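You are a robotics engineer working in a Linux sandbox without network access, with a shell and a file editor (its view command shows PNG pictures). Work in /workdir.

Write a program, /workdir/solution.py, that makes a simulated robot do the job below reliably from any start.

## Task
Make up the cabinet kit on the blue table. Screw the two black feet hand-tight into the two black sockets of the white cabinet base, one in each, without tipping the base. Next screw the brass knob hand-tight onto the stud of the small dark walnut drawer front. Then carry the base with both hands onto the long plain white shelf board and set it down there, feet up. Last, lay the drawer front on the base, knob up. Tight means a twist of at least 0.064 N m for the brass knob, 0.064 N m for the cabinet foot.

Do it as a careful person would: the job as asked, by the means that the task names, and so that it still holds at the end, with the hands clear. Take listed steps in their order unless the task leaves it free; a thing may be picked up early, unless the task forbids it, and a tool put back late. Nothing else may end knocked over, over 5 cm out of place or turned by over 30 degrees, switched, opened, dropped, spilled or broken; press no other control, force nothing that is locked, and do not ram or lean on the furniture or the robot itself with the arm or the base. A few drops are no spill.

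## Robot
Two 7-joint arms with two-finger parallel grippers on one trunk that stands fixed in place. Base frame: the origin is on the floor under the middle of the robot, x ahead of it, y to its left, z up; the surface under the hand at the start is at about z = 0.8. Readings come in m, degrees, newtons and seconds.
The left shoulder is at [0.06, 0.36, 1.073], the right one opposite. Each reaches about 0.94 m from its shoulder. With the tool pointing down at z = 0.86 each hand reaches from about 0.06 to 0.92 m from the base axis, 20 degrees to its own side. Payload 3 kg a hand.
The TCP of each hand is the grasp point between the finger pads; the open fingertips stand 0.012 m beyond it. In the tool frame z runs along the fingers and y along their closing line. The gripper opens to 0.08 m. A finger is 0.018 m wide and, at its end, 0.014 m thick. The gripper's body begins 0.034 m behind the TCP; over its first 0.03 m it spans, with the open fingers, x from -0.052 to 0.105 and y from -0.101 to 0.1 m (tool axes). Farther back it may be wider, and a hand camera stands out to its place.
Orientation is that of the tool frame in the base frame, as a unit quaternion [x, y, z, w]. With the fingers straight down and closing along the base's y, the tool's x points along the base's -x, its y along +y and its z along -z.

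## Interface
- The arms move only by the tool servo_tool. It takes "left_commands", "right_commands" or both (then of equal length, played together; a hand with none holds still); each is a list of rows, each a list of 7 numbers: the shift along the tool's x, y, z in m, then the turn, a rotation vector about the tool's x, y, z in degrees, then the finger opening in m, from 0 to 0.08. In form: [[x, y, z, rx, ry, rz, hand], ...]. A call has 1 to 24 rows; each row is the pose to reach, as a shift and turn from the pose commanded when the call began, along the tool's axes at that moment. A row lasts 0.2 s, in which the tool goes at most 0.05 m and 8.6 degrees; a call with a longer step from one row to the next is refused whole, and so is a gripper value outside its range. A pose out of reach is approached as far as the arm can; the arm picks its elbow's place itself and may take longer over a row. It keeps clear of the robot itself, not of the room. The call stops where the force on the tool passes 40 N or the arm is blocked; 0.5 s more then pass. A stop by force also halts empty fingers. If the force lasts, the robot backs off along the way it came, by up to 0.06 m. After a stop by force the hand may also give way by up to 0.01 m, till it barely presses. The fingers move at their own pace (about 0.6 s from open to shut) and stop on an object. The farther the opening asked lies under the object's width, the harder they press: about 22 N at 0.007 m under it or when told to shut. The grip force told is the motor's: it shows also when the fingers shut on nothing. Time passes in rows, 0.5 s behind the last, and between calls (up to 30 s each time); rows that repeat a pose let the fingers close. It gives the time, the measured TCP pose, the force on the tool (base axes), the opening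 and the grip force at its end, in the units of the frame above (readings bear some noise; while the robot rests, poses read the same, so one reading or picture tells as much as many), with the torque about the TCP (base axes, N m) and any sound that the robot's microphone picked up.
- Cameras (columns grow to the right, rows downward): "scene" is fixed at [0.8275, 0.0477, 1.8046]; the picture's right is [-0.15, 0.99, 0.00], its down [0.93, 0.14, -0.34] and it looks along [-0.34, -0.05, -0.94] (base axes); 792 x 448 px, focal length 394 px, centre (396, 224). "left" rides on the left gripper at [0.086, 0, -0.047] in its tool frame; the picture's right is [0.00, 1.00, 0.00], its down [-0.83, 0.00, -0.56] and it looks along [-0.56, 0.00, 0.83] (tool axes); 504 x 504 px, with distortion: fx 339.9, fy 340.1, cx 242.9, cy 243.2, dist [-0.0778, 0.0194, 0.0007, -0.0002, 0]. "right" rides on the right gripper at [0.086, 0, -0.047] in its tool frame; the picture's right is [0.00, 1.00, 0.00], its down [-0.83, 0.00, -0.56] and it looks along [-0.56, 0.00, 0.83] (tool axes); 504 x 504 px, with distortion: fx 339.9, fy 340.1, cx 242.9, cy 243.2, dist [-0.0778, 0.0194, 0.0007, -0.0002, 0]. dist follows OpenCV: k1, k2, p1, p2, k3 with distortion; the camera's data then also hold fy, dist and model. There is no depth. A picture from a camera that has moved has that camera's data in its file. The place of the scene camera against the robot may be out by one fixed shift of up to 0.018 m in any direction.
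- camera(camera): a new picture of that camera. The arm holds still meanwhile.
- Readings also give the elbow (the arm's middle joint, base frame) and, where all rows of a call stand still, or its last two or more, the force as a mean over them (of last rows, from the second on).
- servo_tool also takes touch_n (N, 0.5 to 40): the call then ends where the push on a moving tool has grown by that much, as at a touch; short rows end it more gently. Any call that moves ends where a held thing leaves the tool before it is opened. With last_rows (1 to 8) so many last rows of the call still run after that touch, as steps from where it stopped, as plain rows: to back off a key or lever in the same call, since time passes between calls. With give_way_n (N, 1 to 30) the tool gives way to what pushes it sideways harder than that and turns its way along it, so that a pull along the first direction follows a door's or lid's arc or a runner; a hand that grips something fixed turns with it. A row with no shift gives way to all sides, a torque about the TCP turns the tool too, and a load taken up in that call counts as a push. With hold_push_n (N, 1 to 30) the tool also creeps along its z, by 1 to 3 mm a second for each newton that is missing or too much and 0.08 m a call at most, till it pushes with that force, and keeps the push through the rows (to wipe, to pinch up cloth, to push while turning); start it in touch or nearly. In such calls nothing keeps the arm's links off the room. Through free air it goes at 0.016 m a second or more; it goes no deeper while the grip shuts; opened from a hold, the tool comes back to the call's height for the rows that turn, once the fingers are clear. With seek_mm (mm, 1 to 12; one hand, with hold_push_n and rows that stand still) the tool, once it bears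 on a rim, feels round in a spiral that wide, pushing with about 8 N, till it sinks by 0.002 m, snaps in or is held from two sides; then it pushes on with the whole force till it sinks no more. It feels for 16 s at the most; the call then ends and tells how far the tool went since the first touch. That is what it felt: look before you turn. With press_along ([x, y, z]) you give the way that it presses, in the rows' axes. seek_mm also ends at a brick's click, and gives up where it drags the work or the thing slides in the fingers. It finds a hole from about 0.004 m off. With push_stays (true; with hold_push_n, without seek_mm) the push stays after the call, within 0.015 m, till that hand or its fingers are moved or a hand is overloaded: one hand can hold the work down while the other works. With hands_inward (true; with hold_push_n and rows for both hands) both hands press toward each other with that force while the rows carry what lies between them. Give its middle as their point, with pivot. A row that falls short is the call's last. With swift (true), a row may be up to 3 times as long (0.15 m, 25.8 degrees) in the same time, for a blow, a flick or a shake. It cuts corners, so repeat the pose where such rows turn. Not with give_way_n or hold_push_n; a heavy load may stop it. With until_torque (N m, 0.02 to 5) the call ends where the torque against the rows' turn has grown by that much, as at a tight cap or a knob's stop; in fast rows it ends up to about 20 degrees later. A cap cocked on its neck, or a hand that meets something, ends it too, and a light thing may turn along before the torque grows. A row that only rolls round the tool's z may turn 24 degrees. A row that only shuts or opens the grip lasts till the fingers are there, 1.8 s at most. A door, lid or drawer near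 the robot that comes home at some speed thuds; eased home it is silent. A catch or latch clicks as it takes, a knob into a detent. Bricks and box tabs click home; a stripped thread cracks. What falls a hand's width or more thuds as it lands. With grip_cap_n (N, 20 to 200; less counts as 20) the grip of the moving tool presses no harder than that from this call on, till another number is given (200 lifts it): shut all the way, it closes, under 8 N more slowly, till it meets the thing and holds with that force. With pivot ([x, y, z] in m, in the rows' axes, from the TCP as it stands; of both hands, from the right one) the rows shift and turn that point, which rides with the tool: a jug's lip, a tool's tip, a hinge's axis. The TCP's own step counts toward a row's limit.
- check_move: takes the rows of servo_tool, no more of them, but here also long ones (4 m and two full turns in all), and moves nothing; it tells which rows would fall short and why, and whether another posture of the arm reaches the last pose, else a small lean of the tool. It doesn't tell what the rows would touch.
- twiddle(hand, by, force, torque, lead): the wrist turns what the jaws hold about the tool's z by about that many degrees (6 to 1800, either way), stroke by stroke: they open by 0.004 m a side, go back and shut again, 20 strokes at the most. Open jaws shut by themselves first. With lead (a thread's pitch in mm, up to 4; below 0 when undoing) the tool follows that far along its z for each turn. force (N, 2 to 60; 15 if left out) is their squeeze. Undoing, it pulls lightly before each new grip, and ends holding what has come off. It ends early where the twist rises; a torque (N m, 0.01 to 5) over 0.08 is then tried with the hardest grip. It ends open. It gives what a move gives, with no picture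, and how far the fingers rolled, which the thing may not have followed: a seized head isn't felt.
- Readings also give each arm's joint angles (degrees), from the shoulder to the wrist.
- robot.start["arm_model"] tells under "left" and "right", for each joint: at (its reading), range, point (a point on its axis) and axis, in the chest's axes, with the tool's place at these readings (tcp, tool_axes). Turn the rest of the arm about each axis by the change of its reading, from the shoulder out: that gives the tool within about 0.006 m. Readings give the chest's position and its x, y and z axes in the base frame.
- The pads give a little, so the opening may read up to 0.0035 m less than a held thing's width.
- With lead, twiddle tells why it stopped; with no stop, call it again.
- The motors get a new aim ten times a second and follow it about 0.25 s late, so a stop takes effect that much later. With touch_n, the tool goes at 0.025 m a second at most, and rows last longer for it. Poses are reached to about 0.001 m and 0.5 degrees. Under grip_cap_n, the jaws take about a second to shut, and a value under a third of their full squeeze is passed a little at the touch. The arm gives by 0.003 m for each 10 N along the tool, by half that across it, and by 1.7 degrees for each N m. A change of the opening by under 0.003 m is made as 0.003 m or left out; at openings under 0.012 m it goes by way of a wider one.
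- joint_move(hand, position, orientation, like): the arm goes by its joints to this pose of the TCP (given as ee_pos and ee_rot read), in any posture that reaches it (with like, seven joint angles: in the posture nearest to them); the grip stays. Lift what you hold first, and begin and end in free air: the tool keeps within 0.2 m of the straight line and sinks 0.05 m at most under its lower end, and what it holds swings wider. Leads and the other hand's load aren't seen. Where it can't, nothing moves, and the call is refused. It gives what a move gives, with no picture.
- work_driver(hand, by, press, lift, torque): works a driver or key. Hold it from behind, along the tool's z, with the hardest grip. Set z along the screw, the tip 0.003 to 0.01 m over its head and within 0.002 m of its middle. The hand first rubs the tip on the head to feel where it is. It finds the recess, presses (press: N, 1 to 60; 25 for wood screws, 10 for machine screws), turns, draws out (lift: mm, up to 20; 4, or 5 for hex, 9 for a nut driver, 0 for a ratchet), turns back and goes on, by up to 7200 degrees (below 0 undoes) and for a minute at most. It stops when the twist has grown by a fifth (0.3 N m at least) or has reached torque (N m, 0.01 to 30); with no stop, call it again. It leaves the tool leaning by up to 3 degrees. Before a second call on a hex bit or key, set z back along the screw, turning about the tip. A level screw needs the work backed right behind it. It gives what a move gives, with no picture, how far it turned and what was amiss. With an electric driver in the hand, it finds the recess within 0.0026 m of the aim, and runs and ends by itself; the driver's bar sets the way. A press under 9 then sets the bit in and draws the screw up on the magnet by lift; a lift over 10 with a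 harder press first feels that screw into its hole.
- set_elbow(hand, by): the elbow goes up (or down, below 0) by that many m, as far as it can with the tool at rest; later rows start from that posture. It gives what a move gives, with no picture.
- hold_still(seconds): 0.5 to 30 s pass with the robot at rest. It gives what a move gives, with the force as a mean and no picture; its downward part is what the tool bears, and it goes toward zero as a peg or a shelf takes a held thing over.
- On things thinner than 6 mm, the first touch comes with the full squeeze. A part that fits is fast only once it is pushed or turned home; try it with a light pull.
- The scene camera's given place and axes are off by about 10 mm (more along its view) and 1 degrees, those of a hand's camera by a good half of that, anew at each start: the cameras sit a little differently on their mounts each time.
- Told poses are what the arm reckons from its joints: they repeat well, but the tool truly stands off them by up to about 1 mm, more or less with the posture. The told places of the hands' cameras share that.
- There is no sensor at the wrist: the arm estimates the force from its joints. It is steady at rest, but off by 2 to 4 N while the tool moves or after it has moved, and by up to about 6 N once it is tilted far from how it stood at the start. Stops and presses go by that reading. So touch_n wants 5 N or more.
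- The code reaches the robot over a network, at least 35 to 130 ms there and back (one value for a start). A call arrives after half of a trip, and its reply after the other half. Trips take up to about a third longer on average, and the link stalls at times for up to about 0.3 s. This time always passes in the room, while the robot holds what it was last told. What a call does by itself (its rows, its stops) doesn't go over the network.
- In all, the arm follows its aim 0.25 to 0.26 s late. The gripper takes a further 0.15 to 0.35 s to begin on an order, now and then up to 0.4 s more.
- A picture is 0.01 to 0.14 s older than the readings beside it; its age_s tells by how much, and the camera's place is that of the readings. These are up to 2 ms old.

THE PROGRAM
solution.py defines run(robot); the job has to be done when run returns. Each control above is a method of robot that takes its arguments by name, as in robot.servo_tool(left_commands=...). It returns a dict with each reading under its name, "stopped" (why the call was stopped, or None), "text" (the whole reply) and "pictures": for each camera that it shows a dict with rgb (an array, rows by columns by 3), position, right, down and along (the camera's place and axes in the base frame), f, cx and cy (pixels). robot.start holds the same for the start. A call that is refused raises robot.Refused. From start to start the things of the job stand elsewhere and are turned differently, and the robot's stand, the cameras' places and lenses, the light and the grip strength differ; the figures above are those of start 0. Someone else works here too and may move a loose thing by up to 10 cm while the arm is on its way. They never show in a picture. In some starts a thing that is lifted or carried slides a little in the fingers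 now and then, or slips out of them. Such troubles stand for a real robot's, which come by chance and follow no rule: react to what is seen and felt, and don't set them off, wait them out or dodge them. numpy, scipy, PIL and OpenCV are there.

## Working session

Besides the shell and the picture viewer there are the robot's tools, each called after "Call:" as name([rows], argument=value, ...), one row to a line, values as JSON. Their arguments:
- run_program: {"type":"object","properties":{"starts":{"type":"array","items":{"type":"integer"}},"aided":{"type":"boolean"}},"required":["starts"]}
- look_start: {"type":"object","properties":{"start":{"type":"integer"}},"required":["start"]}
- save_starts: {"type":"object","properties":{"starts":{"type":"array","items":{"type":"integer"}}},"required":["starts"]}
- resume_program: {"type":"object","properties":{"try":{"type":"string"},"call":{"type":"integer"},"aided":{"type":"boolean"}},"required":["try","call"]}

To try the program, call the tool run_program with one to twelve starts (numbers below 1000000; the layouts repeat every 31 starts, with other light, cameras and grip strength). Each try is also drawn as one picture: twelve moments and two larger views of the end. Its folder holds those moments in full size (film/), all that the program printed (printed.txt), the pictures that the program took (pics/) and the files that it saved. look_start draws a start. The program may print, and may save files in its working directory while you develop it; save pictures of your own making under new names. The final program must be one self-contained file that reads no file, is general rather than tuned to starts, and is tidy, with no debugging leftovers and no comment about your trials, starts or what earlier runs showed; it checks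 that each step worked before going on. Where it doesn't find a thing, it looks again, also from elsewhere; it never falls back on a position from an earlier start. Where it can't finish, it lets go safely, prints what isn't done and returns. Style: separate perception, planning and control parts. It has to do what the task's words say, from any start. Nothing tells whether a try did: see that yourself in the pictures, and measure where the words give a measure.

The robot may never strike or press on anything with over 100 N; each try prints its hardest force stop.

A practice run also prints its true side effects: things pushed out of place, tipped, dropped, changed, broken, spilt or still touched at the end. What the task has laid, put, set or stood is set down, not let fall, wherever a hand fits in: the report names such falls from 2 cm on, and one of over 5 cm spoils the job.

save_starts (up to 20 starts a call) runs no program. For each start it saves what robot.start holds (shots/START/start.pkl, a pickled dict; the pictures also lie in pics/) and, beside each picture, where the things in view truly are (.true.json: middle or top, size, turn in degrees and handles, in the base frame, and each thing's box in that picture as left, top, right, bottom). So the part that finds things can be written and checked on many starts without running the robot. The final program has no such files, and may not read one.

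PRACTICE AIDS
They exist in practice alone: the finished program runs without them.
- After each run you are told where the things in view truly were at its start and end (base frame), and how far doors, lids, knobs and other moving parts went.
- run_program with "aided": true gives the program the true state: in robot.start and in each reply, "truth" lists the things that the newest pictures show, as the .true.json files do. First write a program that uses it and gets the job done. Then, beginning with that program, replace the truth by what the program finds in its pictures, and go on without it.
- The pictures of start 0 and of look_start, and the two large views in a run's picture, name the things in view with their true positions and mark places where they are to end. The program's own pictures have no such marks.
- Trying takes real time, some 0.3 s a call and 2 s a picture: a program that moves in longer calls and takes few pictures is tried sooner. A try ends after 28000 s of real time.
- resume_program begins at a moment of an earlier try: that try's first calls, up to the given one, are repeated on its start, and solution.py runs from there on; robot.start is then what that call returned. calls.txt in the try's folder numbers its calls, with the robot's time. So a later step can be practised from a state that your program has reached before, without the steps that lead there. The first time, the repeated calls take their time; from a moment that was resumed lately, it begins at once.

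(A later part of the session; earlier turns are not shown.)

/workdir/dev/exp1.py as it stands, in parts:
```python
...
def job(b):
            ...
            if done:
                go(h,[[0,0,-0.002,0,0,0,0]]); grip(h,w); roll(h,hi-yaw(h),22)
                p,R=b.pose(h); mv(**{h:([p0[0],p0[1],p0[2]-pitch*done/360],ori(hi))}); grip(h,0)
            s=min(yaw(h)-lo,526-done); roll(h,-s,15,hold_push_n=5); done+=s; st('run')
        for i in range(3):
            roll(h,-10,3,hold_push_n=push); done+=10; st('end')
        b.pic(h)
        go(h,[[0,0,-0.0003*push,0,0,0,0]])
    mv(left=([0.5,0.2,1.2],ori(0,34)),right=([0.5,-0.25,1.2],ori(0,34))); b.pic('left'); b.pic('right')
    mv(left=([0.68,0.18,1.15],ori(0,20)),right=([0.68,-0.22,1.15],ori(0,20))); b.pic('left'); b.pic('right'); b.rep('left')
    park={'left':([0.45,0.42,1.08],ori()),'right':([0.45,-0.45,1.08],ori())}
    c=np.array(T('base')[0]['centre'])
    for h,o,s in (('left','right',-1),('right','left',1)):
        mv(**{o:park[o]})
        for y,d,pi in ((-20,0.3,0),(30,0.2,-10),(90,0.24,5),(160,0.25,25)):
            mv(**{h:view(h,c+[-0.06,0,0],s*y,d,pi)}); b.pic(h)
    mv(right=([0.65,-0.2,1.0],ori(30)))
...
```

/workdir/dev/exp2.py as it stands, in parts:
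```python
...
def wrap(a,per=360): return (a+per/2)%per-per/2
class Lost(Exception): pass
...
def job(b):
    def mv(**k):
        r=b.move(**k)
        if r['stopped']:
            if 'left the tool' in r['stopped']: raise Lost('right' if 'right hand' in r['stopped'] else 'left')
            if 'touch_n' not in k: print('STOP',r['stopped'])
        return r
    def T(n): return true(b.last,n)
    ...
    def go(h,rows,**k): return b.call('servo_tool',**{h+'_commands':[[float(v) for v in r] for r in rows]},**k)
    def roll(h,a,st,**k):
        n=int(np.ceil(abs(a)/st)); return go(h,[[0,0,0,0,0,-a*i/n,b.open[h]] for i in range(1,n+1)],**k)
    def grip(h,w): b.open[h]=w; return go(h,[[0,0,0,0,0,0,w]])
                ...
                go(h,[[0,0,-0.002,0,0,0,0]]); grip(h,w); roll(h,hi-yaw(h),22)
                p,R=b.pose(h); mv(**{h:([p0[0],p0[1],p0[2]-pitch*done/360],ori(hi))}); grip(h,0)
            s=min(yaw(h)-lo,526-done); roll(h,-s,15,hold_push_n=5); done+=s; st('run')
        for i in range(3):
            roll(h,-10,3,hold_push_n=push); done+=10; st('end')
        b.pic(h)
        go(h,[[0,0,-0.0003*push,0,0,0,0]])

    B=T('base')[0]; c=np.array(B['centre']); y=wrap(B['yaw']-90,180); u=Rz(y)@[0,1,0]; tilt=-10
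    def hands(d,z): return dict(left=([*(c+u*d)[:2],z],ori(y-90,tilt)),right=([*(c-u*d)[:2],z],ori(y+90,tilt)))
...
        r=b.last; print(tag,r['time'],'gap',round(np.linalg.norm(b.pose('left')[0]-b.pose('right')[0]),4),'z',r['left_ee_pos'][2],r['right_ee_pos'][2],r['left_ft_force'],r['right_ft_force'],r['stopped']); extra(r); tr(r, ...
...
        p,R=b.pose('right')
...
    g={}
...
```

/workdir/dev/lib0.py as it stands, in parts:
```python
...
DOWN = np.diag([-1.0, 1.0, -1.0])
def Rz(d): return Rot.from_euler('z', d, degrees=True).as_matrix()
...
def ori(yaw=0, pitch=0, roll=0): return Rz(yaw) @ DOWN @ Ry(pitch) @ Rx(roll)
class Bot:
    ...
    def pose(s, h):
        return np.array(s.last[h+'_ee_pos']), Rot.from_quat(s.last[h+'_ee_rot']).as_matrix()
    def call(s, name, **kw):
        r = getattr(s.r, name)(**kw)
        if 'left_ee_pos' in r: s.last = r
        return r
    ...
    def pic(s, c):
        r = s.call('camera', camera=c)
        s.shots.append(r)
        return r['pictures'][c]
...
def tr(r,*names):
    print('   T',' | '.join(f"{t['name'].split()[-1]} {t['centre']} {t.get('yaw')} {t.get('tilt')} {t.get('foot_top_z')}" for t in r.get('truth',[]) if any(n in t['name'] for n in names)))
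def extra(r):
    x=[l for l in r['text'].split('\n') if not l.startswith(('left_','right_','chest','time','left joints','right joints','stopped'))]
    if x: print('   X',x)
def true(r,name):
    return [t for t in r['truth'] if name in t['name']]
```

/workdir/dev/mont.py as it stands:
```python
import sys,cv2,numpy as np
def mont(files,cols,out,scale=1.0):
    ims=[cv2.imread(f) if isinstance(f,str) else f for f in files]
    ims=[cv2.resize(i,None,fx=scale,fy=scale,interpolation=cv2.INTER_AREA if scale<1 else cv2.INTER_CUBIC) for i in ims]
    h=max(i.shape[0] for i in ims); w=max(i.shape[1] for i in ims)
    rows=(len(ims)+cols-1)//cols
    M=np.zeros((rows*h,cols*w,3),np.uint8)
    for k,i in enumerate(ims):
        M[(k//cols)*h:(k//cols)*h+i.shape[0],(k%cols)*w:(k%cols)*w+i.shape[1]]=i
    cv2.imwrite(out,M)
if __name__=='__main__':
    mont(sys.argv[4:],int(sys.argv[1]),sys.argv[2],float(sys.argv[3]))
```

```bash
cd /workdir; tail -1 runs/009_start1/calls.txt; python3 - <<'E'
s=open('dev/exp1.py').read()
head=s[:s.index("    mv(left=([0.5,0.2,1.2]")]
body='''
    B=T('base')[0]; c=np.array(B['centre']); y=wrap(B['yaw']-90,180); u=Rz(y)@[0,1,0]; tilt=-10
    def hands(d,z): return dict(left=([*(c+u*d)[:2],z],ori(y-90,tilt)),right=([*(c-u*d)[:2],z],ori(y+90,tilt)))
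    def rep(tag):
        r=b.last; print(tag,r['time'],'gap',round(np.linalg.norm(b.pose('left')[0]-b.pose('right')[0]),4),'z',r['left_ee_pos'][2],r['right_ee_pos'][2],r['left_ft_force'],r['right_ft_force'],r['stopped']); extra(r); tr(r,'base')
    def both(steps,**k):
        m=(b.pose('left')[0]+b.pose('right')[0])/2; cmd={}
        for h in ('left','right'):
            R=b.pose(h)[1]; cmd[h+'_commands']=[[float(v) for v in (*(R.T@d),*(R.T@[0,0,a]),0.08)] for d,a in steps]
        p,R=b.pose('right')
        return b.call('servo_tool',**cmd,pivot=[float(v) for v in R.T@(m-p)],**k)
    mv(**hands(0.172,0.85)); mv(**hands(0.172,0.8165),step=0.01); rep('down'); b.pic('left'); b.pic('right')
    mv(**hands(0.162,0.8165),step=0.003); rep('near')
    P=dict(hold_push_n=20,hands_inward=True)
    both([([0,0,0],0)]*8,**P); rep('press')
    both([([0,0,0.005*i],0) for i in range(1,7)],**P); rep('lift'); b.pic('left'); b.pic('right')
    S=T('shelf')[0]; m=(b.pose('left')[0]+b.pose('right')[0])/2; d=np.array(S['centre'])-m; d[2]=0; a=wrap(S['yaw']-B['yaw'],180)
    f=(1-np.cos(np.linspace(0,np.pi,21)[1:]))/2
    both([(d*t,a*t) for t in f],**P); rep('carried'); b.pic('left'); b.pic('right')
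    both([([0,0,-0.002*i],0) for i in range(1,9)],**P); rep('lowered')
    g={}
    for h in ('left','right'):
        p,R=b.pose(h); o=R[:,0].copy(); o[2]=0; g[h]=(p+o*0.02+[0,0,0.002],R)
    mv(**g,step=0.004); rep('released')
    mv(**{h:(g[h][0]+[0,0,0.15],g[h][1]) for h in g}); rep('up'); b.pic('left'); b.pic('right'); print(b.last['left_joint angles'],b.last['right_joint angles'])
    mv(right=([0.45,-0.45,1.08],ori()))
    D=T('drawer')[0]; c=np.array(D['centre']); B=T('base')[0]; e=np.array(B['centre']); turn=wrap(B['yaw']+90-D['yaw'],180); ye=wrap(B['yaw']-90,180)-50; y0=ye-turn
    mv(left=([c[0],c[1],0.98],ori(y0))); mv(left=([c[0],c[1],0.89],ori(y0),0.055)); b.pic('left'); mv(left=([c[0],c[1],0.838],ori(y0)),step=0.015); grip('left',0)
    mv(left=([c[0],c[1],0.88],ori(y0)),step=0.01); b.rep('left','lifted'); tr(b.last,'drawer')
    n=Rz(wrap(B['yaw']-90,180))@[1,0,0]
    mv(left=([*(e+n*0.22)[:2],0.88],ori(ye)),step=0.03); tr(b.last,'drawer'); b.pic('left')
    mv(left=([*(e+n*0.13)[:2],0.905],ori(ye)),step=0.03); mv(left=([*e[:2],0.905],ori(ye)),step=0.03); tr(b.last,'drawer'); b.pic('left')
    mv(left=([*e[:2],0.865],ori(ye)),step=0.004,touch_n=6); b.rep('left','set'); grip('left',0.05); mv(left=([*e[:2],1.0],ori(ye))); b.pic('left'); tr(b.last,'drawer','base','shelf')
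    mv(left=([0.3,0.3,1.1],ori(-90,-10))); b.pic('left'); b.pic('scene')
'''
open('dev/exp2.py','w').write(head+body)
E
cat dev/lib0.py dev/exp2.py > solution.py
```

```text
136 195.2 s camera
```

Call:
resume_program(try="009_start1", call=136, aided=true)

```text
start 1: the program ran to its end; ended at 241 s after 36 calls; force stops 1, the hardest at 68 N; side effects: loose shelf was pushed out of place; loose shelf is still touched; picture: runs/010_start1/film.png
truly, at the start (base frame, m): upturned cabinet base middle [0.75, 0.0, 0.815], turned -180.0 degrees; walnut drawer front middle [0.794, 0.313, 0.809], turned -164.0 degrees; white cabinet shelf middle [0.389, -0.003, 0.808], turned 83.0 degrees; brass knob middle [0.7, 0.2, 0.814], turned 90.0 degrees; cabinet foot middle [0.68, -0.2, 0.839], turned 90.0 degrees; meter power button middle [0.67, 0.415, 0.836], slid to -0.0 (shut 0.0, open 0.003); moisture meter middle [0.641, 0.415, 0.814], turned 90.0 degrees; nail batten middle [0.39, 0.42, 0.819], turned 92.0 degrees; cabinet foot middle [0.83, -0.2, 0.839], turned 90.0 degrees; driver direction slider middle [0.561, 0.566, 0.853], slid to 0.01 (shut 0.0, open 0.02); cordless driver middle [0.58, 0.587, 0.83], turned 90.0 degrees; cordless driver battery middle [0.688, 0.57, 0.83], turned 90.0 degrees
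truly, at the end (base frame, m): upturned cabinet base middle [0.485, -0.014, 0.815], turned 73.0 degrees; walnut drawer front middle [0.484, -0.013, 0.827], turned 163.0 degrees; white cabinet shelf middle [0.196, -0.012, 0.798], turned 73.0 degrees; first nail middle [0.392, 0.36, 0.854], slid to 0.0 (shut 0.0, open 0.02); nail batten middle [0.39, 0.42, 0.819], turned 92.0 degrees; rubber mallet middle [0.305, 0.61, 0.829], turned -90.0 degrees; fence lock lever middle [0.563, -0.715, 0.852], turned to -0.0 degrees (shut 0.0, open 70.0); cabinet foot middle [0.512, 0.072, 0.87], turned -84.0 degrees; table fence middle [0.585, -0.711, 0.82], slid to 0.0 (shut 0.0, open 0.42); cabinet foot middle [0.459, -0.1, 0.869], turned -101.0 degrees; brass knob middle [0.484, -0.013, 0.85], turned -122.0 degrees; driver direction slider middle [0.561, 0.566, 0.853], slid to 0.01 (shut 0.0, open 0.02)
truly, parts that move: meter power button slides from 0 (shut) to 3 (open) mm: -0 at the start, -0 to -0 on the way, -0 at the end; driver direction slider slides from 0 (shut) to 20 (open) mm: 10 at the start, 10 to 10 on the way, 10 at the end; table fence slides from 0 (shut) to 420 (open) mm: 0 at the start, 0 to 0 on the way, 0 at the end; driver trigger slides from 0 (shut) to 8 (open) mm: -0 at the start, -0 to -0 on the way, -0 at the end; third castor fork turns from 0 (shut) to 360 (open) degrees: 0 at the start, 0 to 0 on the way, 0 at the end; third castor wheel turns from 0 (shut) to 360 (open) degrees: -0 at the start, -0 to -0 on the way, -0 at the end; second castor fork turns from 0 (shut) to 360 (open) degrees: 0 at the start, 0 to 0 on the way, 0 at the end; second castor wheel turns from 0 (shut) to 360 (open) degrees: -0 at the start, -0 to -0 on the way, -0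 at the end
down 198.0 gap 0.3436 z 0.8156 0.8157 [-0.1, 1.3, 0.5] [0.4, 0.2, 2.9] None
   T base [0.773, -0.027, 0.815] 75.0 0 [0.8, 0.83]
near 199.6 gap 0.3249 z 0.8161 0.8158 [0.0, 0.7, -0.3] [2.8, -0.3, 2.2] None
   T base [0.773, -0.027, 0.815] 75.0 0 [0.8, 0.83]
press 201.7 gap 0.3217 z 0.8166 0.8141 [6.3, 18.8, -0.3] [-4.3, -19.3, 2.0] None
   T base [0.773, -0.026, 0.815] 75.0 0 [0.8, 0.83]
lift 203.5 gap 0.3135 z 0.8435 0.8425 [5.1, 17.8, -4.5] [-3.0, -15.5, -2.6] None
   T base [0.773, -0.025, 0.829] 75.0 0 [0.813, 0.844]
carried 207.7 gap 0.2928 z 0.8542 0.8484 [-0.2, 0.2, 1.0] [0.6, 0.3, 3.4] stopped in row 18 (left hand): the force on the tool passed its limit at 68 N (the readings are from after the stop); the commanded pose is now the measured one
   X ['stops so far: 1, the hardest at 68 N']
   T base [0.48, -0.001, 0.815] 73.0 0 [0.8, 0.83]
lowered 210.1 gap 0.2457 z 0.8398 0.832 [5.1, 14.2, 6.2] [-0.2, -11.0, 2.0] None
   X ['stops so far: 1, the hardest at 68 N']
   T base [0.486, -0.014, 0.815] 73.0 0 [0.8, 0.83]
released 211.7 gap 0.2748 z 0.8426 0.8332 [7.4, -4.8, 7.1] [-0.2, 0.1, 0.4] None
   X ['stops so far: 1, the hardest at 68 N']
   T base [0.485, -0.014, 0.815] 73.0 0 [0.8, 0.83]
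up 213.8 gap 0.2878 z 0.9894 0.9839 [0.0, 1.3, -0.5] [2.9, -0.7, 1.4] None
   X ['stops so far: 1, the hardest at 68 N']
   T base [0.485, -0.014, 0.815] 73.0 0 [0.8, 0.83]
[-12.1, -15.3, 39.9, 146.5, 30.4, 41.5, -90.3] [8.3, -20.8, 22.1, 154.7, 23.4, 40.8, -69.0]
lifted t 226.3 left [0.7547, 0.312, 0.8806] [  0.1   0.  -48.2] F [2.1, -0.4, -1.5] T [0.15, 0.18, -0.04] w 0.0304 g 44.0 stop None
   T front [0.754, 0.312, 0.851] -178.0 0 [0.842, 0.861]
   T front [0.696, -0.078, 0.85] 164.0 0 [0.841, 0.86]
   T front [0.484, -0.013, 0.876] 163.0 0 [0.866, 0.885]
set t 235.5 left [0.4855, -0.0136, 0.8658] [  0.1  -0.1 -67. ] F [1.0, 0.0, -0.2] T [0.05, 0.15, -0.14] w 0.0304 g 43.8 stop None
   T base [0.485, -0.014, 0.815] 73.0 0 [0.8, 0.83] | front [0.484, -0.013, 0.827] 163.0 0 [0.818, 0.836] | shelf [0.198, -0.011, 0.799] 73.0 13 [0.74, 0.857]
```

```bash
cd /workdir; ls runs/010_start1/pics/*.png | xargs -n1 basename | tr '\n' ' '; python3 dev/mont.py 4 dev/m.png 0.8 $(ls runs/010_start1/pics/*.png | grep -v "000_\|scene" | head -4)
```

```text
165_right.png 168_left.png 169_right.png 173_left.png 174_right.png 177_left.png 178_right.png 182_left.png 183_right.png 188_left.png 193_left.png 197_left.png 201_left.png 203_left.png 204_scene.png 
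```

View /workdir/dev/m.png

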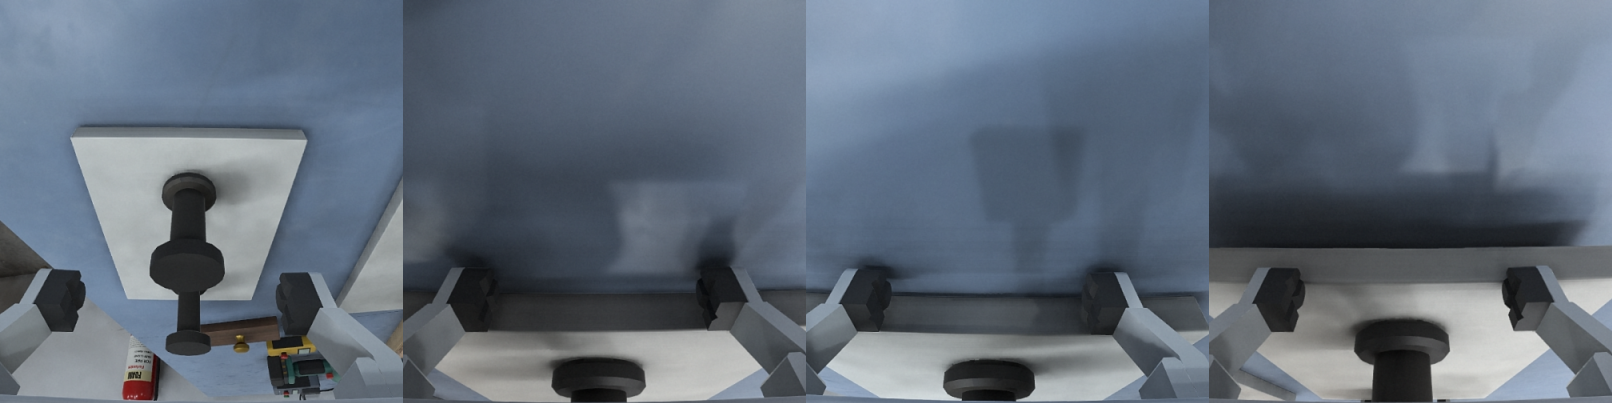

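```bash
cd /workdir; python3 - <<'E'
s=open('dev/exp2.py').read()
head=s[:s.index("    mv(**hands(0.172,0.85))")]
body='''
    def rep(tag):
        r=b.last; B=T('base')[0]; print(tag,r['time'],'gap',round(np.linalg.norm(b.pose('left')[0]-b.pose('right')[0]),4),'z',r['left_ee_pos'][2],r['right_ee_pos'][2],r['left_ft_force'],r['right_ft_force'],B['foot_top_z'],r['stopped'])
    for tilt,F,mode in ((-10,20,'plain'),(-10,28,'in'),(-3,28,'in'),(-18,28,'plain')):
        B=T('base')[0]; c=np.array(B['centre']); y=wrap(B['yaw']-90,180); u=Rz(y)@[0,1,0]; z=0.8165 if tilt>-15 else 0.818
        print('==',tilt,F,mode)
        mv(**hands(0.172,0.85)); mv(**hands(0.172,z),step=0.01); mv(**hands(0.163,z),step=0.003); rep('near')
        P=dict(hold_push_n=F,hands_inward=True); Q=P if mode=='in' else {}
        both([([0,0,0],0)]*8,**P); rep('press')
        b.call('hold_still',seconds=1); rep('still')
        both([([0,0,0.002*i],0) for i in range(1,6)],**Q); rep('lift')
        both([([0,0,0],0)]*15,**Q); rep('wait')
        both([([0,0,-0.002*i],0) for i in range(1,5)],**Q)
        mv(**hands(0.172,z+0.002),step=0.004)
'''
open('dev/exp3.py','w').write(head+body)
E
cat dev/lib0.py dev/exp3.py > solution.py
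```

```text
(no output)
```

Call:
resume_program(try="009_start1", call=136, aided=true)

```text
start 1: the program ran to its end; ended at 258 s after 36 calls; force stops 1, the hardest at 62 N; side effects: foot panel is still touched; picture: runs/011_start1/film.png
truly, at the start (base frame, m): upturned cabinet base middle [0.75, 0.0, 0.815], turned -180.0 degrees; walnut drawer front middle [0.794, 0.313, 0.809], turned -164.0 degrees; white cabinet shelf middle [0.389, -0.003, 0.808], turned 83.0 degrees; brass knob middle [0.7, 0.2, 0.814], turned 90.0 degrees; cabinet foot middle [0.68, -0.2, 0.839], turned 90.0 degrees; meter power button middle [0.67, 0.415, 0.836], slid to -0.0 (shut 0.0, open 0.003); moisture meter middle [0.641, 0.415, 0.814], turned 90.0 degrees; nail batten middle [0.39, 0.42, 0.819], turned 92.0 degrees; cabinet foot middle [0.83, -0.2, 0.839], turned 90.0 degrees; driver direction slider middle [0.561, 0.566, 0.853], slid to 0.01 (shut 0.0, open 0.02); cordless driver middle [0.58, 0.587, 0.83], turned 90.0 degrees; cordless driver battery middle [0.688, 0.57, 0.83], turned 90.0 degrees
truly, at the end (base frame, m): upturned cabinet base middle [0.775, -0.018, 0.815], turned 75.0 degrees; walnut drawer front middle [0.755, 0.312, 0.809], turned -178.0 degrees; white cabinet shelf middle [0.389, -0.003, 0.808], turned 83.0 degrees; cabinet foot middle [0.798, 0.069, 0.869], turned 166.0 degrees; cabinet foot middle [0.752, -0.105, 0.869], turned -99.0 degrees; brass knob middle [0.755, 0.312, 0.832], turned -103.0 degrees; meter power button middle [0.67, 0.415, 0.836], slid to -0.0 (shut 0.0, open 0.003); moisture meter middle [0.641, 0.415, 0.814], turned 90.0 degrees; third castor fork middle [1.015, -0.382, 0.768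], turned to 0.0 degrees (shut 0.0, open 360.0); third castor wheel middle [1.05, -0.365, 0.737], turned to -0.0 degrees (shut 0.0, open 360.0); second castor fork middle [1.015, -0.508, 0.767], turned to 0.0 degrees (shut 0.0, open 360.0)
truly, parts that move: meter power button slides from 0 (shut) to 3 (open) mm: -0 at the start, -0 to -0 on the way, -0 at the end; driver direction slider slides from 0 (shut) to 20 (open) mm: 10 at the start, 10 to 10 on the way, 10 at the end; third castor fork turns from 0 (shut) to 360 (open) degrees: 0 at the start, 0 to 0 on the way, 0 at the end; third castor wheel turns from 0 (shut) to 360 (open) degrees: -0 at the start, -0 to -0 on the way, -0 at the end; second castor fork turns from 0 (shut) to 360 (open) degrees: 0 at the start, 0 to 0 on the way, 0 at the end; second castor wheel turns from 0 (shut) to 360 (open) degrees: -0 at the start, -0 to -0 on the way, -0 at the end
== -10 20 plain
near 199.4 gap 0.3263 z 0.8162 0.8162 [-0.2, 1.3, 0.0] [2.0, 2.1, 0.2] [0.8, 0.83] None
press 201.5 gap 0.3219 z 0.8172 0.8143 [6.1, 18.7, -0.4] [-5.2, -19.2, 2.6] [0.8, 0.83] None
still 203.1 gap 0.3221 z 0.8168 0.8143 [6.0, 19.2, -0.1] [-5.3, -19.2, 2.6] [0.8, 0.83] None
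lift 204.7 gap 0.3218 z 0.8258 0.8238 [6.3, 19.9, -1.6] [-3.9, -20.8, 1.7] [0.8, 0.83] None
wait 208.2 gap 0.322 z 0.8261 0.8246 [6.3, 19.9, -1.2] [-3.9, -21.2, 0.9] [0.8, 0.83] None
== -10 28 in
near 214.8 gap 0.3259 z 0.8161 0.8159 [0.9, 1.2, -0.2] [1.1, 0.5, 2.2] [0.8, 0.83] None
press 216.9 gap 0.3216 z 0.8172 0.8137 [7.3, 25.9, 0.4] [-6.4, -28.2, 1.6] [0.8, 0.83] None
still 218.5 gap 0.3216 z 0.8171 0.8137 [7.3, 25.9, 0.4] [-6.4, -28.2, 1.6] [0.8, 0.83] None
lift 220.1 gap 0.322 z 0.8274 0.8226 [8.4, 26.3, -0.5] [-4.5, -26.4, 1.2] [0.8, 0.83] None
wait 223.7 gap 0.3218 z 0.8273 0.8235 [8.4, 26.3, -0.5] [-5.3, -27.5, 2.5] [0.8, 0.83] None
== -3 28 in
near 229.9 gap 0.33 z 0.8161 0.8166 [2.0, 4.4, 0.4] [1.6, -5.0, 1.1] [0.8, 0.83] None
press 232.1 gap 0.3204 z 0.8148 0.8156 [10.2, 27.0, -2.4] [-6.5, -26.1, 3.2] [0.8, 0.83] None
still 233.7 gap 0.3205 z 0.8148 0.8156 [10.6, 27.1, -2.2] [-6.3, -25.9, 2.8] [0.8, 0.83] None
lift 235.2 gap 0.3209 z 0.8235 0.8224 [8.8, 27.2, -3.1] [-4.7, -27.0, -2.5] [0.807, 0.839] None
wait 238.8 gap 0.3209 z 0.8239 0.8224 [8.7, 27.6, -3.0] [-4.9, -27.4, -2.5] [0.807, 0.839] None
== -18 28 plain
near 245.2 gap 0.3275 z 0.818 0.8176 [1.8, 0.7, 0.3] [3.9, -2.0, 2.0] [0.8, 0.83] None
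press 247.4 gap 0.3248 z 0.8192 0.8163 [7.5, 26.9, -0.3] [-5.0, -27.3, 1.1] [0.8, 0.83] None
still 248.9 gap 0.3248 z 0.8187 0.8163 [8.1, 27.6, 0.4] [-5.0, -27.4, 1.2] [0.8, 0.83] None
lift 250.5 gap 0.3007 z 0.8311 0.8307 [1.8, 10.3, 4.3] [0.2, -6.8, 6.2] [0.8, 0.83] None
wait 254.1 gap 0.3007 z 0.831 0.8306 [2.3, 10.0, 4.3] [0.9, -6.9, 5.4] [0.8, 0.83] None
STOP stopped in row 7 (right hand): the force on the tool passed its limit at 62 N (the readings are from after the stop); the commanded pose is now the measured one
```

```bash
cd /workdir; cat > dev/exp4.py <<'E'
def run(robot):
    b=Bot(robot); mv=b.move
    def T(n): return true(b.last,n)
    def rep(tag):
        r=b.last; B=T('base')[0]; print(tag,'gap',round(np.linalg.norm(b.pose('left')[0]-b.pose('right')[0]),4),'z',r['left_ee_pos'][2],r['right_ee_pos'][2],r['left_ft_force'],r['right_ft_force'],B['foot_top_z'],(r['stopped'] or '')[:60])
    def both(steps,**k):
        m=(b.pose('left')[0]+b.pose('right')[0])/2; cmd={}
        for h in ('left','right'):
            R=b.pose(h)[1]; cmd[h+'_commands']=[[float(v) for v in (*(R.T@d),*(R.T@[0,0,a]),b.open[h])] for d,a in steps]
        p,R=b.pose('right')
        return b.call('servo_tool',**cmd,pivot=[float(v) for v in R.T@(m-p)],**k)
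    first=True
    for tilt,F,w,z in ((0,20,0.08,0.815),(-4,20,0.08,0.8155),(-10,20,0.08,0.8165),(4,20,0.08,0.8155),(0,20,0.0,0.815),(-10,20,0.0,0.8165),(-10,20,0.05,0.8165),(0,10,0.05,0.815),(-10,20,0.08,0.821)):
        c=np.array(T('base')[0]['centre']); u=np.array([0,1,0])
        def hands(d,z): return dict(left=([*(c+u*d)[:2],z],ori(-90,tilt),w),right=([*(c-u*d)[:2],z],ori(90,tilt),w))
        if first: mv(**hands(0.12,0.95)); mv(**hands(0.12,0.85)); first=False
        print('==',tilt,F,w,z)
        mv(**hands(0.12,z+0.003),step=0.01,hold=4); mv(**hands(0.114,z),step=0.003)
        both([([0,0,0],0)]*8,hold_push_n=F,hands_inward=True); rep('press')
        both([([0,0,0.002*i],0) for i in range(1,5)]); rep('lift')
        both([([0,0,-0.002*i],0) for i in range(1,4)])
        mv(**hands(0.12,z+0.002),step=0.004)
E
cat dev/lib0.py dev/exp4.py > solution.py
```

```text
(no output)
```

Call:
run_program(starts=[0], aided=true)

```text
start 0: the program ran to its end; ended at 83 s after 56 calls; force stops 0; side effects: foot panel is still touched; picture: runs/012_start0/film.png
truly, at the start (base frame, m): upturned cabinet base middle [0.7, 0.0, 0.815], turned -180.0 degrees; walnut drawer front middle [0.811, 0.272, 0.809], turned 175.0 degrees; white cabinet shelf middle [0.345, -0.072, 0.808], turned -89.0 degrees; meter power button middle [0.62, 0.415, 0.836], slid to -0.0 (shut 0.0, open 0.003); cabinet foot middle [0.63, -0.2, 0.839], turned 90.0 degrees; brass knob middle [0.65, 0.2, 0.814], turned 90.0 degrees; moisture meter middle [0.591, 0.415, 0.814], turned 90.0 degrees; cabinet foot middle [0.78, -0.2, 0.839], turned 90.0 degrees; driver direction slider middle [0.511, 0.566, 0.853], slid to 0.01 (shut 0.0, open 0.02); nail batten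 middle [0.34, 0.42, 0.819], turned 92.0 degrees; cordless driver battery middle [0.638, 0.57, 0.83], turned 90.0 degrees; cordless driver middle [0.53, 0.587, 0.83], turned 90.0 degrees; driver trigger middle [0.52, 0.605, 0.83], slid to -0.0 (shut 0.0, open 0.008); rubber mallet middle [0.255, 0.61, 0.829], turned -90.0 degrees
truly, at the end (base frame, m): upturned cabinet base middle [0.695, 0.001, 0.815], turned -180.0 degrees; walnut drawer front middle [0.811, 0.272, 0.809], turned 175.0 degrees; white cabinet shelf middle [0.345, -0.072, 0.808], turned -89.0 degrees; brass knob middle [0.65, 0.2, 0.814], turned 90.0 degrees; cabinet foot middle [0.78, -0.2, 0.839], turned 90.0 degrees; meter power button middle [0.62, 0.415, 0.836], slid to -0.0 (shut 0.0, open 0.003); moisture meter middle [0.591, 0.415, 0.814], turned 90.0 degrees; third castor fork middle [0.965, -0.382, 0.768], turned to 0.0 degrees (shut 0.0, open 360.0); third castor wheel middle [1.0, -0.365, 0.737], turned to -0.0 degrees (shut 0.0, open 360.0)
truly, parts that move: meter power button slides from 0 (shut) to 3 (open) mm: -0 at the start, -0 to -0 on the way, -0 at the end; driver direction slider slides from 0 (shut) to 20 (open) mm: 10 at the start, 10 to 10 on the way, 10 at the end; driver trigger slides from 0 (shut) to 8 (open) mm: -0 at the start, -0 to -0 on the way, -0 at the end; third castor fork turns from 0 (shut) to 360 (open) degrees: 0 at the start, 0 to 0 on the way, 0 at the end; third castor wheel turns from 0 (shut) to 360 (open) degrees: -0 at the start, -0 to -0 on the way, -0 at the end
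== 0 20 0.08 0.815
press gap 0.2166 z 0.8145 0.8144 [-1.1, 17.4, 1.9] [-3.4, -20.1, 4.9] [0.8, 0.83] 
lift gap 0.217 z 0.8187 0.8186 [0.2, 19.2, -2.9] [-1.0, -19.5, -3.4] [0.804, 0.834] 
== -4 20 0.08 0.8155
press gap 0.2183 z 0.8149 0.8145 [0.1, 20.6, -0.1] [0.7, -19.7, 1.0] [0.8, 0.83] 
lift gap 0.2182 z 0.822 0.8214 [-1.6, 18.3, -2.1] [1.4, -17.6, -0.9] [0.8, 0.83] 
== -10 20 0.08 0.8165
press gap 0.2207 z 0.8152 0.8145 [-0.6, 20.4, 0.8] [0.5, -18.3, 1.4] [0.8, 0.83] 
lift gap 0.2206 z 0.8225 0.8223 [0.2, 19.4, -0.5] [0.8, -19.5, -0.5] [0.8, 0.83] 
== 4 20 0.08 0.8155
press gap 0.2176 z 0.8148 0.8139 [-1.7, 20.6, 5.7] [-2.5, -19.5, 2.4] [0.8, 0.83] 
lift gap 0.2172 z 0.8187 0.8189 [1.6, 18.1, -2.9] [-1.2, -19.5, -4.8] [0.804, 0.835] 
== 0 20 0.0 0.815
press gap 0.2168 z 0.8146 0.8143 [-1.9, 19.4, 4.1] [-2.0, -21.2, 2.0] [0.8, 0.83] 
lift gap 0.2167 z 0.8185 0.8184 [-0.5, 18.5, -3.5] [-1.1, -19.6, -6.3] [0.804, 0.834] 
== -10 20 0.0 0.8165
press gap 0.2206 z 0.8146 0.816 [-0.1, 21.5, 0.1] [-0.4, -18.7, 0.3] [0.8, 0.83] 
lift gap 0.2203 z 0.8229 0.8233 [-1.0, 18.7, -0.2] [0.2, -18.2, -1.0] [0.8, 0.83] 
== -10 20 0.05 0.8165
press gap 0.2204 z 0.8159 0.8165 [-0.7, 20.9, 0.6] [0.0, -19.9, 1.6] [0.8, 0.83] 
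lift gap 0.2206 z 0.8237 0.8243 [0.9, 16.7, -0.5] [-1.5, -20.8, 0.5] [0.8, 0.83] 
== 0 10 0.05 0.815
press gap 0.2169 z 0.8154 0.815 [-1.5, 10.9, 1.8] [-1.1, -11.1, 0.7] [0.8, 0.83] 
lift gap 0.217 z 0.82 0.8199 [-1.5, 10.8, -5.4] [0.0, -10.4, -4.3] [0.8, 0.838] 
== -10 20 0.08 0.821
press gap 0.2205 z 0.8189 0.8195 [-0.7, 21.0, 1.5] [-1.3, -20.3, 2.3] [0.8, 0.83] 
lift gap 0.2204 z 0.8275 0.8276 [-0.8, 18.9, -1.8] [-0.5, -19.7, 1.7] [0.8, 0.83]
```

```bash
cd /workdir; python3 - <<'E'
s=open('dev/exp2.py').read()
head=s[:s.index("    mv(**hands(0.172,0.85))")].replace("*(R.T@[0,0,a]),0.08)","*(R.T@[0,0,a]),b.open[h])")
body='''
    def rep(tag):
        r=b.last; B=T('base')[0]; print(tag,r['time'],'gap',round(np.linalg.norm(b.pose('left')[0]-b.pose('right')[0]),4),'z',r['left_ee_pos'][2],r['right_ee_pos'][2],r['left_ft_force'],r['right_ft_force'],B['centre'],B['yaw'],B['foot_top_z'],[(B['yaw']-f['yaw'])%360 for f in T('foot')],r['stopped'])
    v=Rz(y)@[-0.045,0,0]; tilt=2
    def hands(d,z): return dict(left=([*(c+v+u*d)[:2],z],ori(y-90,tilt),0.07),right=([*(c+v-u*d)[:2],z],ori(y+90,tilt),0.07))
    mv(**hands(0.172,0.94)); mv(**hands(0.172,0.85)); mv(**hands(0.172,0.818),step=0.01)
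    mv(**hands(0.162,0.818),step=0.003); rep('near')
    P=dict(hold_push_n=24,hands_inward=True)
    both([([0,0,0],0)]*8,**P); rep('press'); b.pic('left')
    both([([0,0,0.005*i],0) for i in range(1,8)],**P); rep('lift'); b.pic('left'); b.pic('right')
    if T('base')[0]['foot_top_z'][0]<0.822: return
    S=T('shelf')[0]; m=(b.pose('left')[0]+b.pose('right')[0])/2; a=wrap(S['yaw']-B['yaw'],180); d=np.array(S['centre'])+Rz(a)@v-m; d[2]=0
    f=(1-np.cos(np.linspace(0,np.pi,21)[1:]))/2
    both([(d*t,a*t) for t in f],**P); rep('carried'); b.pic('left'); b.pic('right')
    both([([0,0,-0.002*i],0) for i in range(1,11)],**P); rep('lowered')
    g={}
    for h in ('left','right'):
        p,R=b.pose(h); o=R[:,0].copy(); o[2]=0; g[h]=(p+o*0.02+[0,0,0.002],R)
    mv(**g,step=0.004); rep('released')
    mv(**{h:(g[h][0]+[0,0,0.15],g[h][1]) for h in g}); rep('up'); b.pic('left'); b.pic('right'); print(b.last['left_joint angles'],b.last['right_joint angles'])
    mv(right=([0.45,-0.45,1.08],ori()))
    D=T('drawer')[0]; c=np.array(D['centre']); y0=-60
    mv(left=([c[0],c[1],0.98],ori(y0))); mv(left=([c[0],c[1],0.89],ori(y0),0.055)); b.pic('left'); mv(left=([c[0],c[1],0.838],ori(y0)),step=0.015); grip('left',0)
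    mv(left=([c[0],c[1],0.85],ori(y0)),step=0.01); mv(left=([0.72,0.15,0.85],ori(y0)),step=0.02); mv(left=([0.72,0.15,0.838],ori(y0)),step=0.004)
    def t(a,F):
        d0=T('drawer')[0]['yaw']; r=roll('left',a,3,**({'hold_push_n':F} if F else {})); d=T('drawer')[0]['yaw']
        print('turn',a,'F',F,r['left_ft_force'][2],'Tz',r['left_wrist_torque'][2],'drawer',wrap(d-d0),'rel',(d-T('knob')[0]['yaw'])%360); extra(r)
    for F in (0,2,4,7,12):
        if F: go('left',[[0,0,0,0,0,0,0]]*4,hold_push_n=F)
        t(10,F)
    t(40,12); go('left',[[0,0,-0.0065,0,0,0,0]]); t(-70,0)
    for F in (0,2,4,7,12,20,28):
        if F: go('left',[[0,0,0,0,0,0,0]]*4,hold_push_n=F)
        t(-10,F)
'''
open('dev/exp3.py','w').write(head+body)
E
cat dev/lib0.py dev/exp3.py > solution.py
```

```text
(no output)
```

Call:
resume_program(try="009_start1", call=136, aided=true)

```text
start 1: the program ran to its end; ended at 205 s after 9 calls; force stops 0; side effects: foot panel is still touched; picture: runs/013_start1/film.png
truly, at the start (base frame, m): upturned cabinet base middle [0.75, 0.0, 0.815], turned -180.0 degrees; walnut drawer front middle [0.794, 0.313, 0.809], turned -164.0 degrees; white cabinet shelf middle [0.389, -0.003, 0.808], turned 83.0 degrees; brass knob middle [0.7, 0.2, 0.814], turned 90.0 degrees; cabinet foot middle [0.68, -0.2, 0.839], turned 90.0 degrees; meter power button middle [0.67, 0.415, 0.836], slid to -0.0 (shut 0.0, open 0.003); moisture meter middle [0.641, 0.415, 0.814], turned 90.0 degrees; nail batten middle [0.39, 0.42, 0.819], turned 92.0 degrees; cabinet foot middle [0.83, -0.2, 0.839], turned 90.0 degrees; driver direction slider middle [0.561, 0.566, 0.853], slid to 0.01 (shut 0.0, open 0.02); cordless driver middle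 [0.58, 0.587, 0.83], turned 90.0 degrees; cordless driver battery middle [0.688, 0.57, 0.83], turned 90.0 degrees
truly, at the end (base frame, m): upturned cabinet base middle [0.772, -0.026, 0.832], turned 75.0 degrees; walnut drawer front middle [0.755, 0.312, 0.809], turned -178.0 degrees; white cabinet shelf middle [0.389, -0.003, 0.808], turned 83.0 degrees; cabinet foot middle [0.757, -0.115, 0.885], turned -99.0 degrees; cabinet foot middle [0.803, 0.059, 0.885], turned 166.0 degrees; brass knob middle [0.755, 0.312, 0.832], turned -103.0 degrees; meter power button middle [0.67, 0.415, 0.836], slid to -0.0 (shut 0.0, open 0.003); moisture meter middle [0.641, 0.415, 0.814], turned 90.0 degrees; third castor fork middle [1.015, -0.382, 0.768], turned to 0.0 degrees (shut 0.0, open 360.0); third castor wheel middle [1.05, -0.365, 0.737], turned to -0.0 degrees (shut 0.0, open 360.0); cordless driver battery middle [0.688, 0.57, 0.83], turned 90.0 degrees
truly, parts that move: meter power button slides from 0 (shut) to 3 (open) mm: -0 at the start, -0 to -0 on the way, -0 at the end; driver direction slider slides from 0 (shut) to 20 (open) mm: 10 at the start, 10 to 10 on the way, 10 at the end; third castor fork turns from 0 (shut) to 360 (open) degrees: 0 at the start, 0 to 0 on the way, 0 at the end; third castor wheel turns from 0 (shut) to 360 (open) degrees: -0 at the start, -0 to -0 on the way, -0 at the end
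near 200.7 gap 0.3233 z 0.8176 0.8187 [0.8, -0.1, -0.2] [0.9, 1.6, 2.5] [0.773, -0.027, 0.815] 75.0 [0.8, 0.83] [174.0, 269.0] None
press 202.8 gap 0.3182 z 0.8165 0.8185 [8.1, 22.9, -0.7] [-8.9, -23.1, 8.2] [0.774, -0.026, 0.815] 75.0 [0.8, 0.83] [174.0, 269.0] None
lift 204.9 gap 0.3169 z 0.8495 0.8492 [6.9, 22.2, -5.8] [-3.9, -23.4, 0.8] [0.772, -0.026, 0.832] 75.0 [0.8, 0.863] [174.0, 269.0] None
```

```bash
cd /workdir; python3 - <<'E'
s=open('dev/exp3.py').read()
i=s.index("    v=Rz(y)@[-0.045,0,0]"); j=s.index("    P=dict(hold_push_n=24")
new='''    v=np.zeros(3)
    def hands(back,z,tilt=0,ang=55,w=0.08):
        B=T('base')[0]; c=np.array(B['centre']); Y=wrap(B['yaw']-90,180)+90; a=np.radians(ang); n=np.array([np.cos(a),np.sin(a),0])
        q=np.array([0.15-w/2*np.sin(a),0.1-w/2*np.cos(a),0])+n*0.009+back*np.array([1,1,0])
        return dict(left=([*(c+Rz(Y)@q)[:2],z],ori(Y+ang-180,tilt),w),right=([*(c-Rz(Y)@q)[:2],z],ori(Y+ang,tilt),w))
    mv(**hands(0.008,0.94)); b.pic('left'); b.pic('right'); mv(**hands(0.008,0.85),step=0.02)
    for F,tilt in ((8,0),(14,0),(14,-5),(14,3)):
        print('==',F,tilt)
        mv(**hands(0.008,0.818,tilt),step=0.01,hold=1); mv(**hands(0.003,0.818,tilt),step=0.003); rep('near')
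        both([([0,0,0],0)]*8,hold_push_n=F,hands_inward=True); rep('press')
        both([([0,0,0.003*i],0) for i in range(1,5)]); rep('lift')
        both([([0,0,-0.0025*i],0) for i in range(1,5)])
    mv(**hands(0.008,0.818),step=0.01,hold=1); mv(**hands(0.003,0.818),step=0.003)
'''
open('dev/exp3.py','w').write(s[:i]+new+s[j:])
E
cat dev/lib0.py dev/exp3.py > solution.py
```

```text
(no output)
```

Call:
resume_program(try="009_start1", call=136, aided=true)

```text
start 1: the program ran to its end; ended at 302 s after 73 calls; force stops 1, the hardest at 47 N; side effects: front knob is still touched; picture: runs/014_start1/film.png
truly, at the start (base frame, m): upturned cabinet base middle [0.75, 0.0, 0.815], turned -180.0 degrees; walnut drawer front middle [0.794, 0.313, 0.809], turned -164.0 degrees; white cabinet shelf middle [0.389, -0.003, 0.808], turned 83.0 degrees; brass knob middle [0.7, 0.2, 0.814], turned 90.0 degrees; cabinet foot middle [0.68, -0.2, 0.839], turned 90.0 degrees; meter power button middle [0.67, 0.415, 0.836], slid to -0.0 (shut 0.0, open 0.003); moisture meter middle [0.641, 0.415, 0.814], turned 90.0 degrees; nail batten middle [0.39, 0.42, 0.819], turned 92.0 degrees; cabinet foot middle [0.83, -0.2, 0.839], turned 90.0 degrees; driver direction slider middle [0.561, 0.566, 0.853], slid to 0.01 (shut 0.0, open 0.02); cordless driver middle [0.58, 0.587, 0.83], turned 90.0 degrees; cordless driver battery middle [0.688, 0.57, 0.83], turned 90.0 degrees
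truly, at the end (base frame, m): upturned cabinet base middle [0.41, 0.018, 0.831], turned 70.0 degrees; walnut drawer front middle [0.722, 0.149, 0.809], turned 137.0 degrees; white cabinet shelf middle [0.389, -0.003, 0.808], turned 83.0 degrees; brass knob middle [0.722, 0.149, 0.832], turned -148.0 degrees; meter power button middle [0.67, 0.415, 0.836], slid to -0.0 (shut 0.0, open 0.003); moisture meter middle [0.641, 0.415, 0.814], turned 90.0 degrees; cabinet foot middle [0.441, 0.103, 0.885], turned 161.0 degrees; fence lock lever middle [0.563, -0.715, 0.852], turned to -0.0 degrees (shut 0.0, open 70.0); table fence middle [0.585, -0.711, 0.82], slid to 0.0 (shut 0.0, open 0.42); cabinet foot middle [0.379, -0.066, 0.885], turned -104.0 degrees; cordless driver battery middle [0.688, 0.57, 0.83], turned 90.0 degrees; nail batten middle [0.39, 0.42, 0.819], turned 92.0 degrees; driver direction slider middle [0.561, 0.566, 0.853], slid to 0.01 (shut 0.0, open 0.02)
truly, parts that move: meter power button slides from 0 (shut) to 3 (open) mm: -0 at the start, -0 to -0 on the way, -0 at the end; driver direction slider slides from 0 (shut) to 20 (open) mm: 10 at the start, 10 to 10 on the way, 10 at the end; third castor fork turns from 0 (shut) to 360 (open) degrees: 0 at the start, 0 to 0 on the way, 0 at the end; third castor wheel turns from 0 (shut) to 360 (open) degrees: -0 at the start, -0 to -0 on the way, -0 at the end; second castor fork turns from 0 (shut) to 360 (open) degrees: 0 at the start, 0 to 0 on the way, 0 at the end; second castor wheel turns from 0 (shut) to 360 (open) degrees: -0 at the start, -0 to -0 on the way, -0 at the end; table fence slides from 0 (shut) to 420 (open) mm: 0 at the start, 0 to 0 on the way, 0 at the end; driver trigger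 slides from 0 (shut) to 8 (open) mm: -0 at the start, -0 to -0 on the way, -0 at the end
 226.6 gap 0.297 z 0.8252 0.8268 [-2.1, 13.3, -3.4] [5.3, -10.6, -1.7] [0.773, -0.027, 0.823] 77.0 [0.807, 0.839] [174.0, 270.0] None
press 232.4 gap 0.297 z 0.8169 0.8181 [-9.7, 22.1, 5.8] [14.0, -19.5, -1.5] [0.775, -0.028, 0.815] 77.0 [0.8, 0.83] [174.0, 269.0] None
lift 234.4 gap 0.2968 z 0.8462 0.8511 [-8.2, 21.0, -4.1] [13.5, -21.4, -3.3] [0.775, -0.029, 0.846] 77.0 [0.829, 0.863] [174.0, 269.0] None
carried 239.2 gap 0.2557 z 0.8472 0.8559 [0.0, 1.3, 0.1] [2.1, -1.5, 3.4] [0.414, 0.014, 0.831] 72.0 [0.816, 0.846] [175.0, 270.0] None
lowered 240.3 gap 0.2456 z 0.8462 0.8541 [-0.1, 0.6, 0.5] [0.8, 1.0, 2.7] [0.41, 0.018, 0.831] 70.0 [0.816, 0.846] [174.0, 269.0] stopped in row 3 (left hand): the force on the tool passed its limit at 47 N (the readings are from after the stop); the commanded pose is now the measured one
released 242.1 gap 0.2843 z 0.848 0.8563 [1.4, -0.2, 0.4] [1.6, 0.6, 1.9] [0.41, 0.018, 0.831] 70.0 [0.816, 0.846] [174.0, 269.0] None
up 243.5 gap 0.2833 z 0.998 1.007 [1.7, 1.1, 0.3] [2.1, 0.9, 2.4] [0.41, 0.018, 0.831] 70.0 [0.816, 0.846] [174.0, 269.0] None
[28.1, -30.8, 16.9, 159.4, 11.1, 50.9, -3.2] [6.4, -9.4, 23.6, 138.5, 5.8, 50.1, -114.7]
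turn 10 F 0 -2.3 Tz -0.14 drawer 10.0 rel 286.0
   X ['stops so far: 1, the hardest at 47 N']
turn 10 F 2 -1.1 Tz 0.05 drawer 9.0 rel 285.0
   X ['stops so far: 1, the hardest at 47 N']
turn 10 F 4 1.1 Tz -0.05 drawer 8.0 rel 283.0
   X ['stops so far: 1, the hardest at 47 N']
turn 10 F 7 5.1 Tz -0.03 drawer 1.0 rel 274.0
   X ['stops so far: 1, the hardest at 47 N']
turn 10 F 12 8.8 Tz -0.02 drawer 0.0 rel 264.0
   X ['stops so far: 1, the hardest at 47 N']
turn 40 F 12 10.4 Tz -0.15 drawer 1.0 rel 225.0
   X ['stops so far: 1, the hardest at 47 N']
turn -70 F 0 -1.9 Tz -0.09 drawer -56.0 rel 237.0
   X ['stops so far: 1, the hardest at 47 N']
turn -10 F 0 -2.2 Tz -0.27 drawer -8.0 rel 239.0
   X ['stops so far: 1, the hardest at 47 N']
turn -10 F 2 -1.7 Tz -0.18 drawer -1.0 rel 248.0
   X ['stops so far: 1, the hardest at 47 N']
turn -10 F 4 2.1 Tz -0.17 drawer 0.0 rel 258.0
   X ['stops so far: 1, the hardest at 47 N']
turn -10 F 7 3.6 Tz -0.14 drawer 0.0 rel 268.0
   X ['stops so far: 1, the hardest at 47 N']
turn -10 F 12 10.0 Tz -0.08 drawer 0.0 rel 278.0
   X ['stops so far: 1, the hardest at 47 N']
turn -10 F 20 17.7 Tz 0.2 drawer -2.0 rel 285.0
   X ['stops so far: 1, the hardest at 47 N']
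turn -10 F 28 24.4 Tz 0.49 drawer -6.0 rel 285.0
   X ['stops so far: 1, the hardest at 47 N']
```

```bash
cd /workdir; grep "^==\|^lift" runs/014_start1/printed.txt | cut -c1-150; grep -n camera runs/014_start1/calls.txt | tail -12 | head -6; python3 - <<'E'
s=open('dev/exp3.py').read()
i=s.index("    mv(**hands(0.008,0.94))")
new='''    P=dict(hold_push_n=24,hands_inward=True)
    S=T('shelf')[0]; m=(b.pose('left')[0]+b.pose('right')[0])/2; a=wrap(S['yaw']-B['yaw'],180); d=np.array(S['centre'])-m; d[2]=0
    for i in range(8):
        both([(d*t/24,a*t/24) for t in (1,2,3)],**P); rep('c')
        print('    ',[np.round(Rot.from_matrix(b.pose(h)[1]@DOWN.T).as_euler('xyz',degrees=True),1).tolist() for h in ('left','right')])
'''
open('dev/exp5.py','w').write(s[:i]+new)
E
cat dev/lib0.py dev/exp5.py > solution.py
```

```text
== 8 0
lift 205.4 gap 0.2972 z 0.8269 0.8277 [-0.4, 5.8, -2.1] [2.4, -5.5, 0.1] [0.773, -0.027, 0.815] 75.0 [0.8, 0.83] [174.0, 269.0] None
== 14 0
lift 212.7 gap 0.2968 z 0.825 0.8267 [-4.3, 13.2, -4.0] [6.1, -12.0, -4.2] [0.774, -0.028, 0.823] 75.0 [0.808, 0.838] [174.0, 269.0] None
== 14 -5
lift 219.6 gap 0.2986 z 0.8249 0.8275 [-3.6, 13.3, -4.9] [6.0, -12.7, -2.3] [0.773, -0.028, 0.824] 76.0 [0.808, 0.84] [174.0, 269.0] None
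== 14 3
lift 226.6 gap 0.297 z 0.8252 0.8268 [-2.1, 13.3, -3.4] [5.3, -10.6, -1.7] [0.773, -0.027, 0.823] 77.0 [0.807, 0.839] [174.0, 270.0] None
lift 234.4 gap 0.2968 z 0.8462 0.8511 [-8.2, 21.0, -4.1] [13.5, -21.4, -3.3] [0.775, -0.029, 0.846] 77.0 [0.829, 0.863] [174.0, 269.0] None
135:135 195.1 s camera
136:136 195.2 s camera
138:138 197.3 s camera
139:139 197.4 s camera
164:164 232.4 s camera
166:166 234.5 s camera
```

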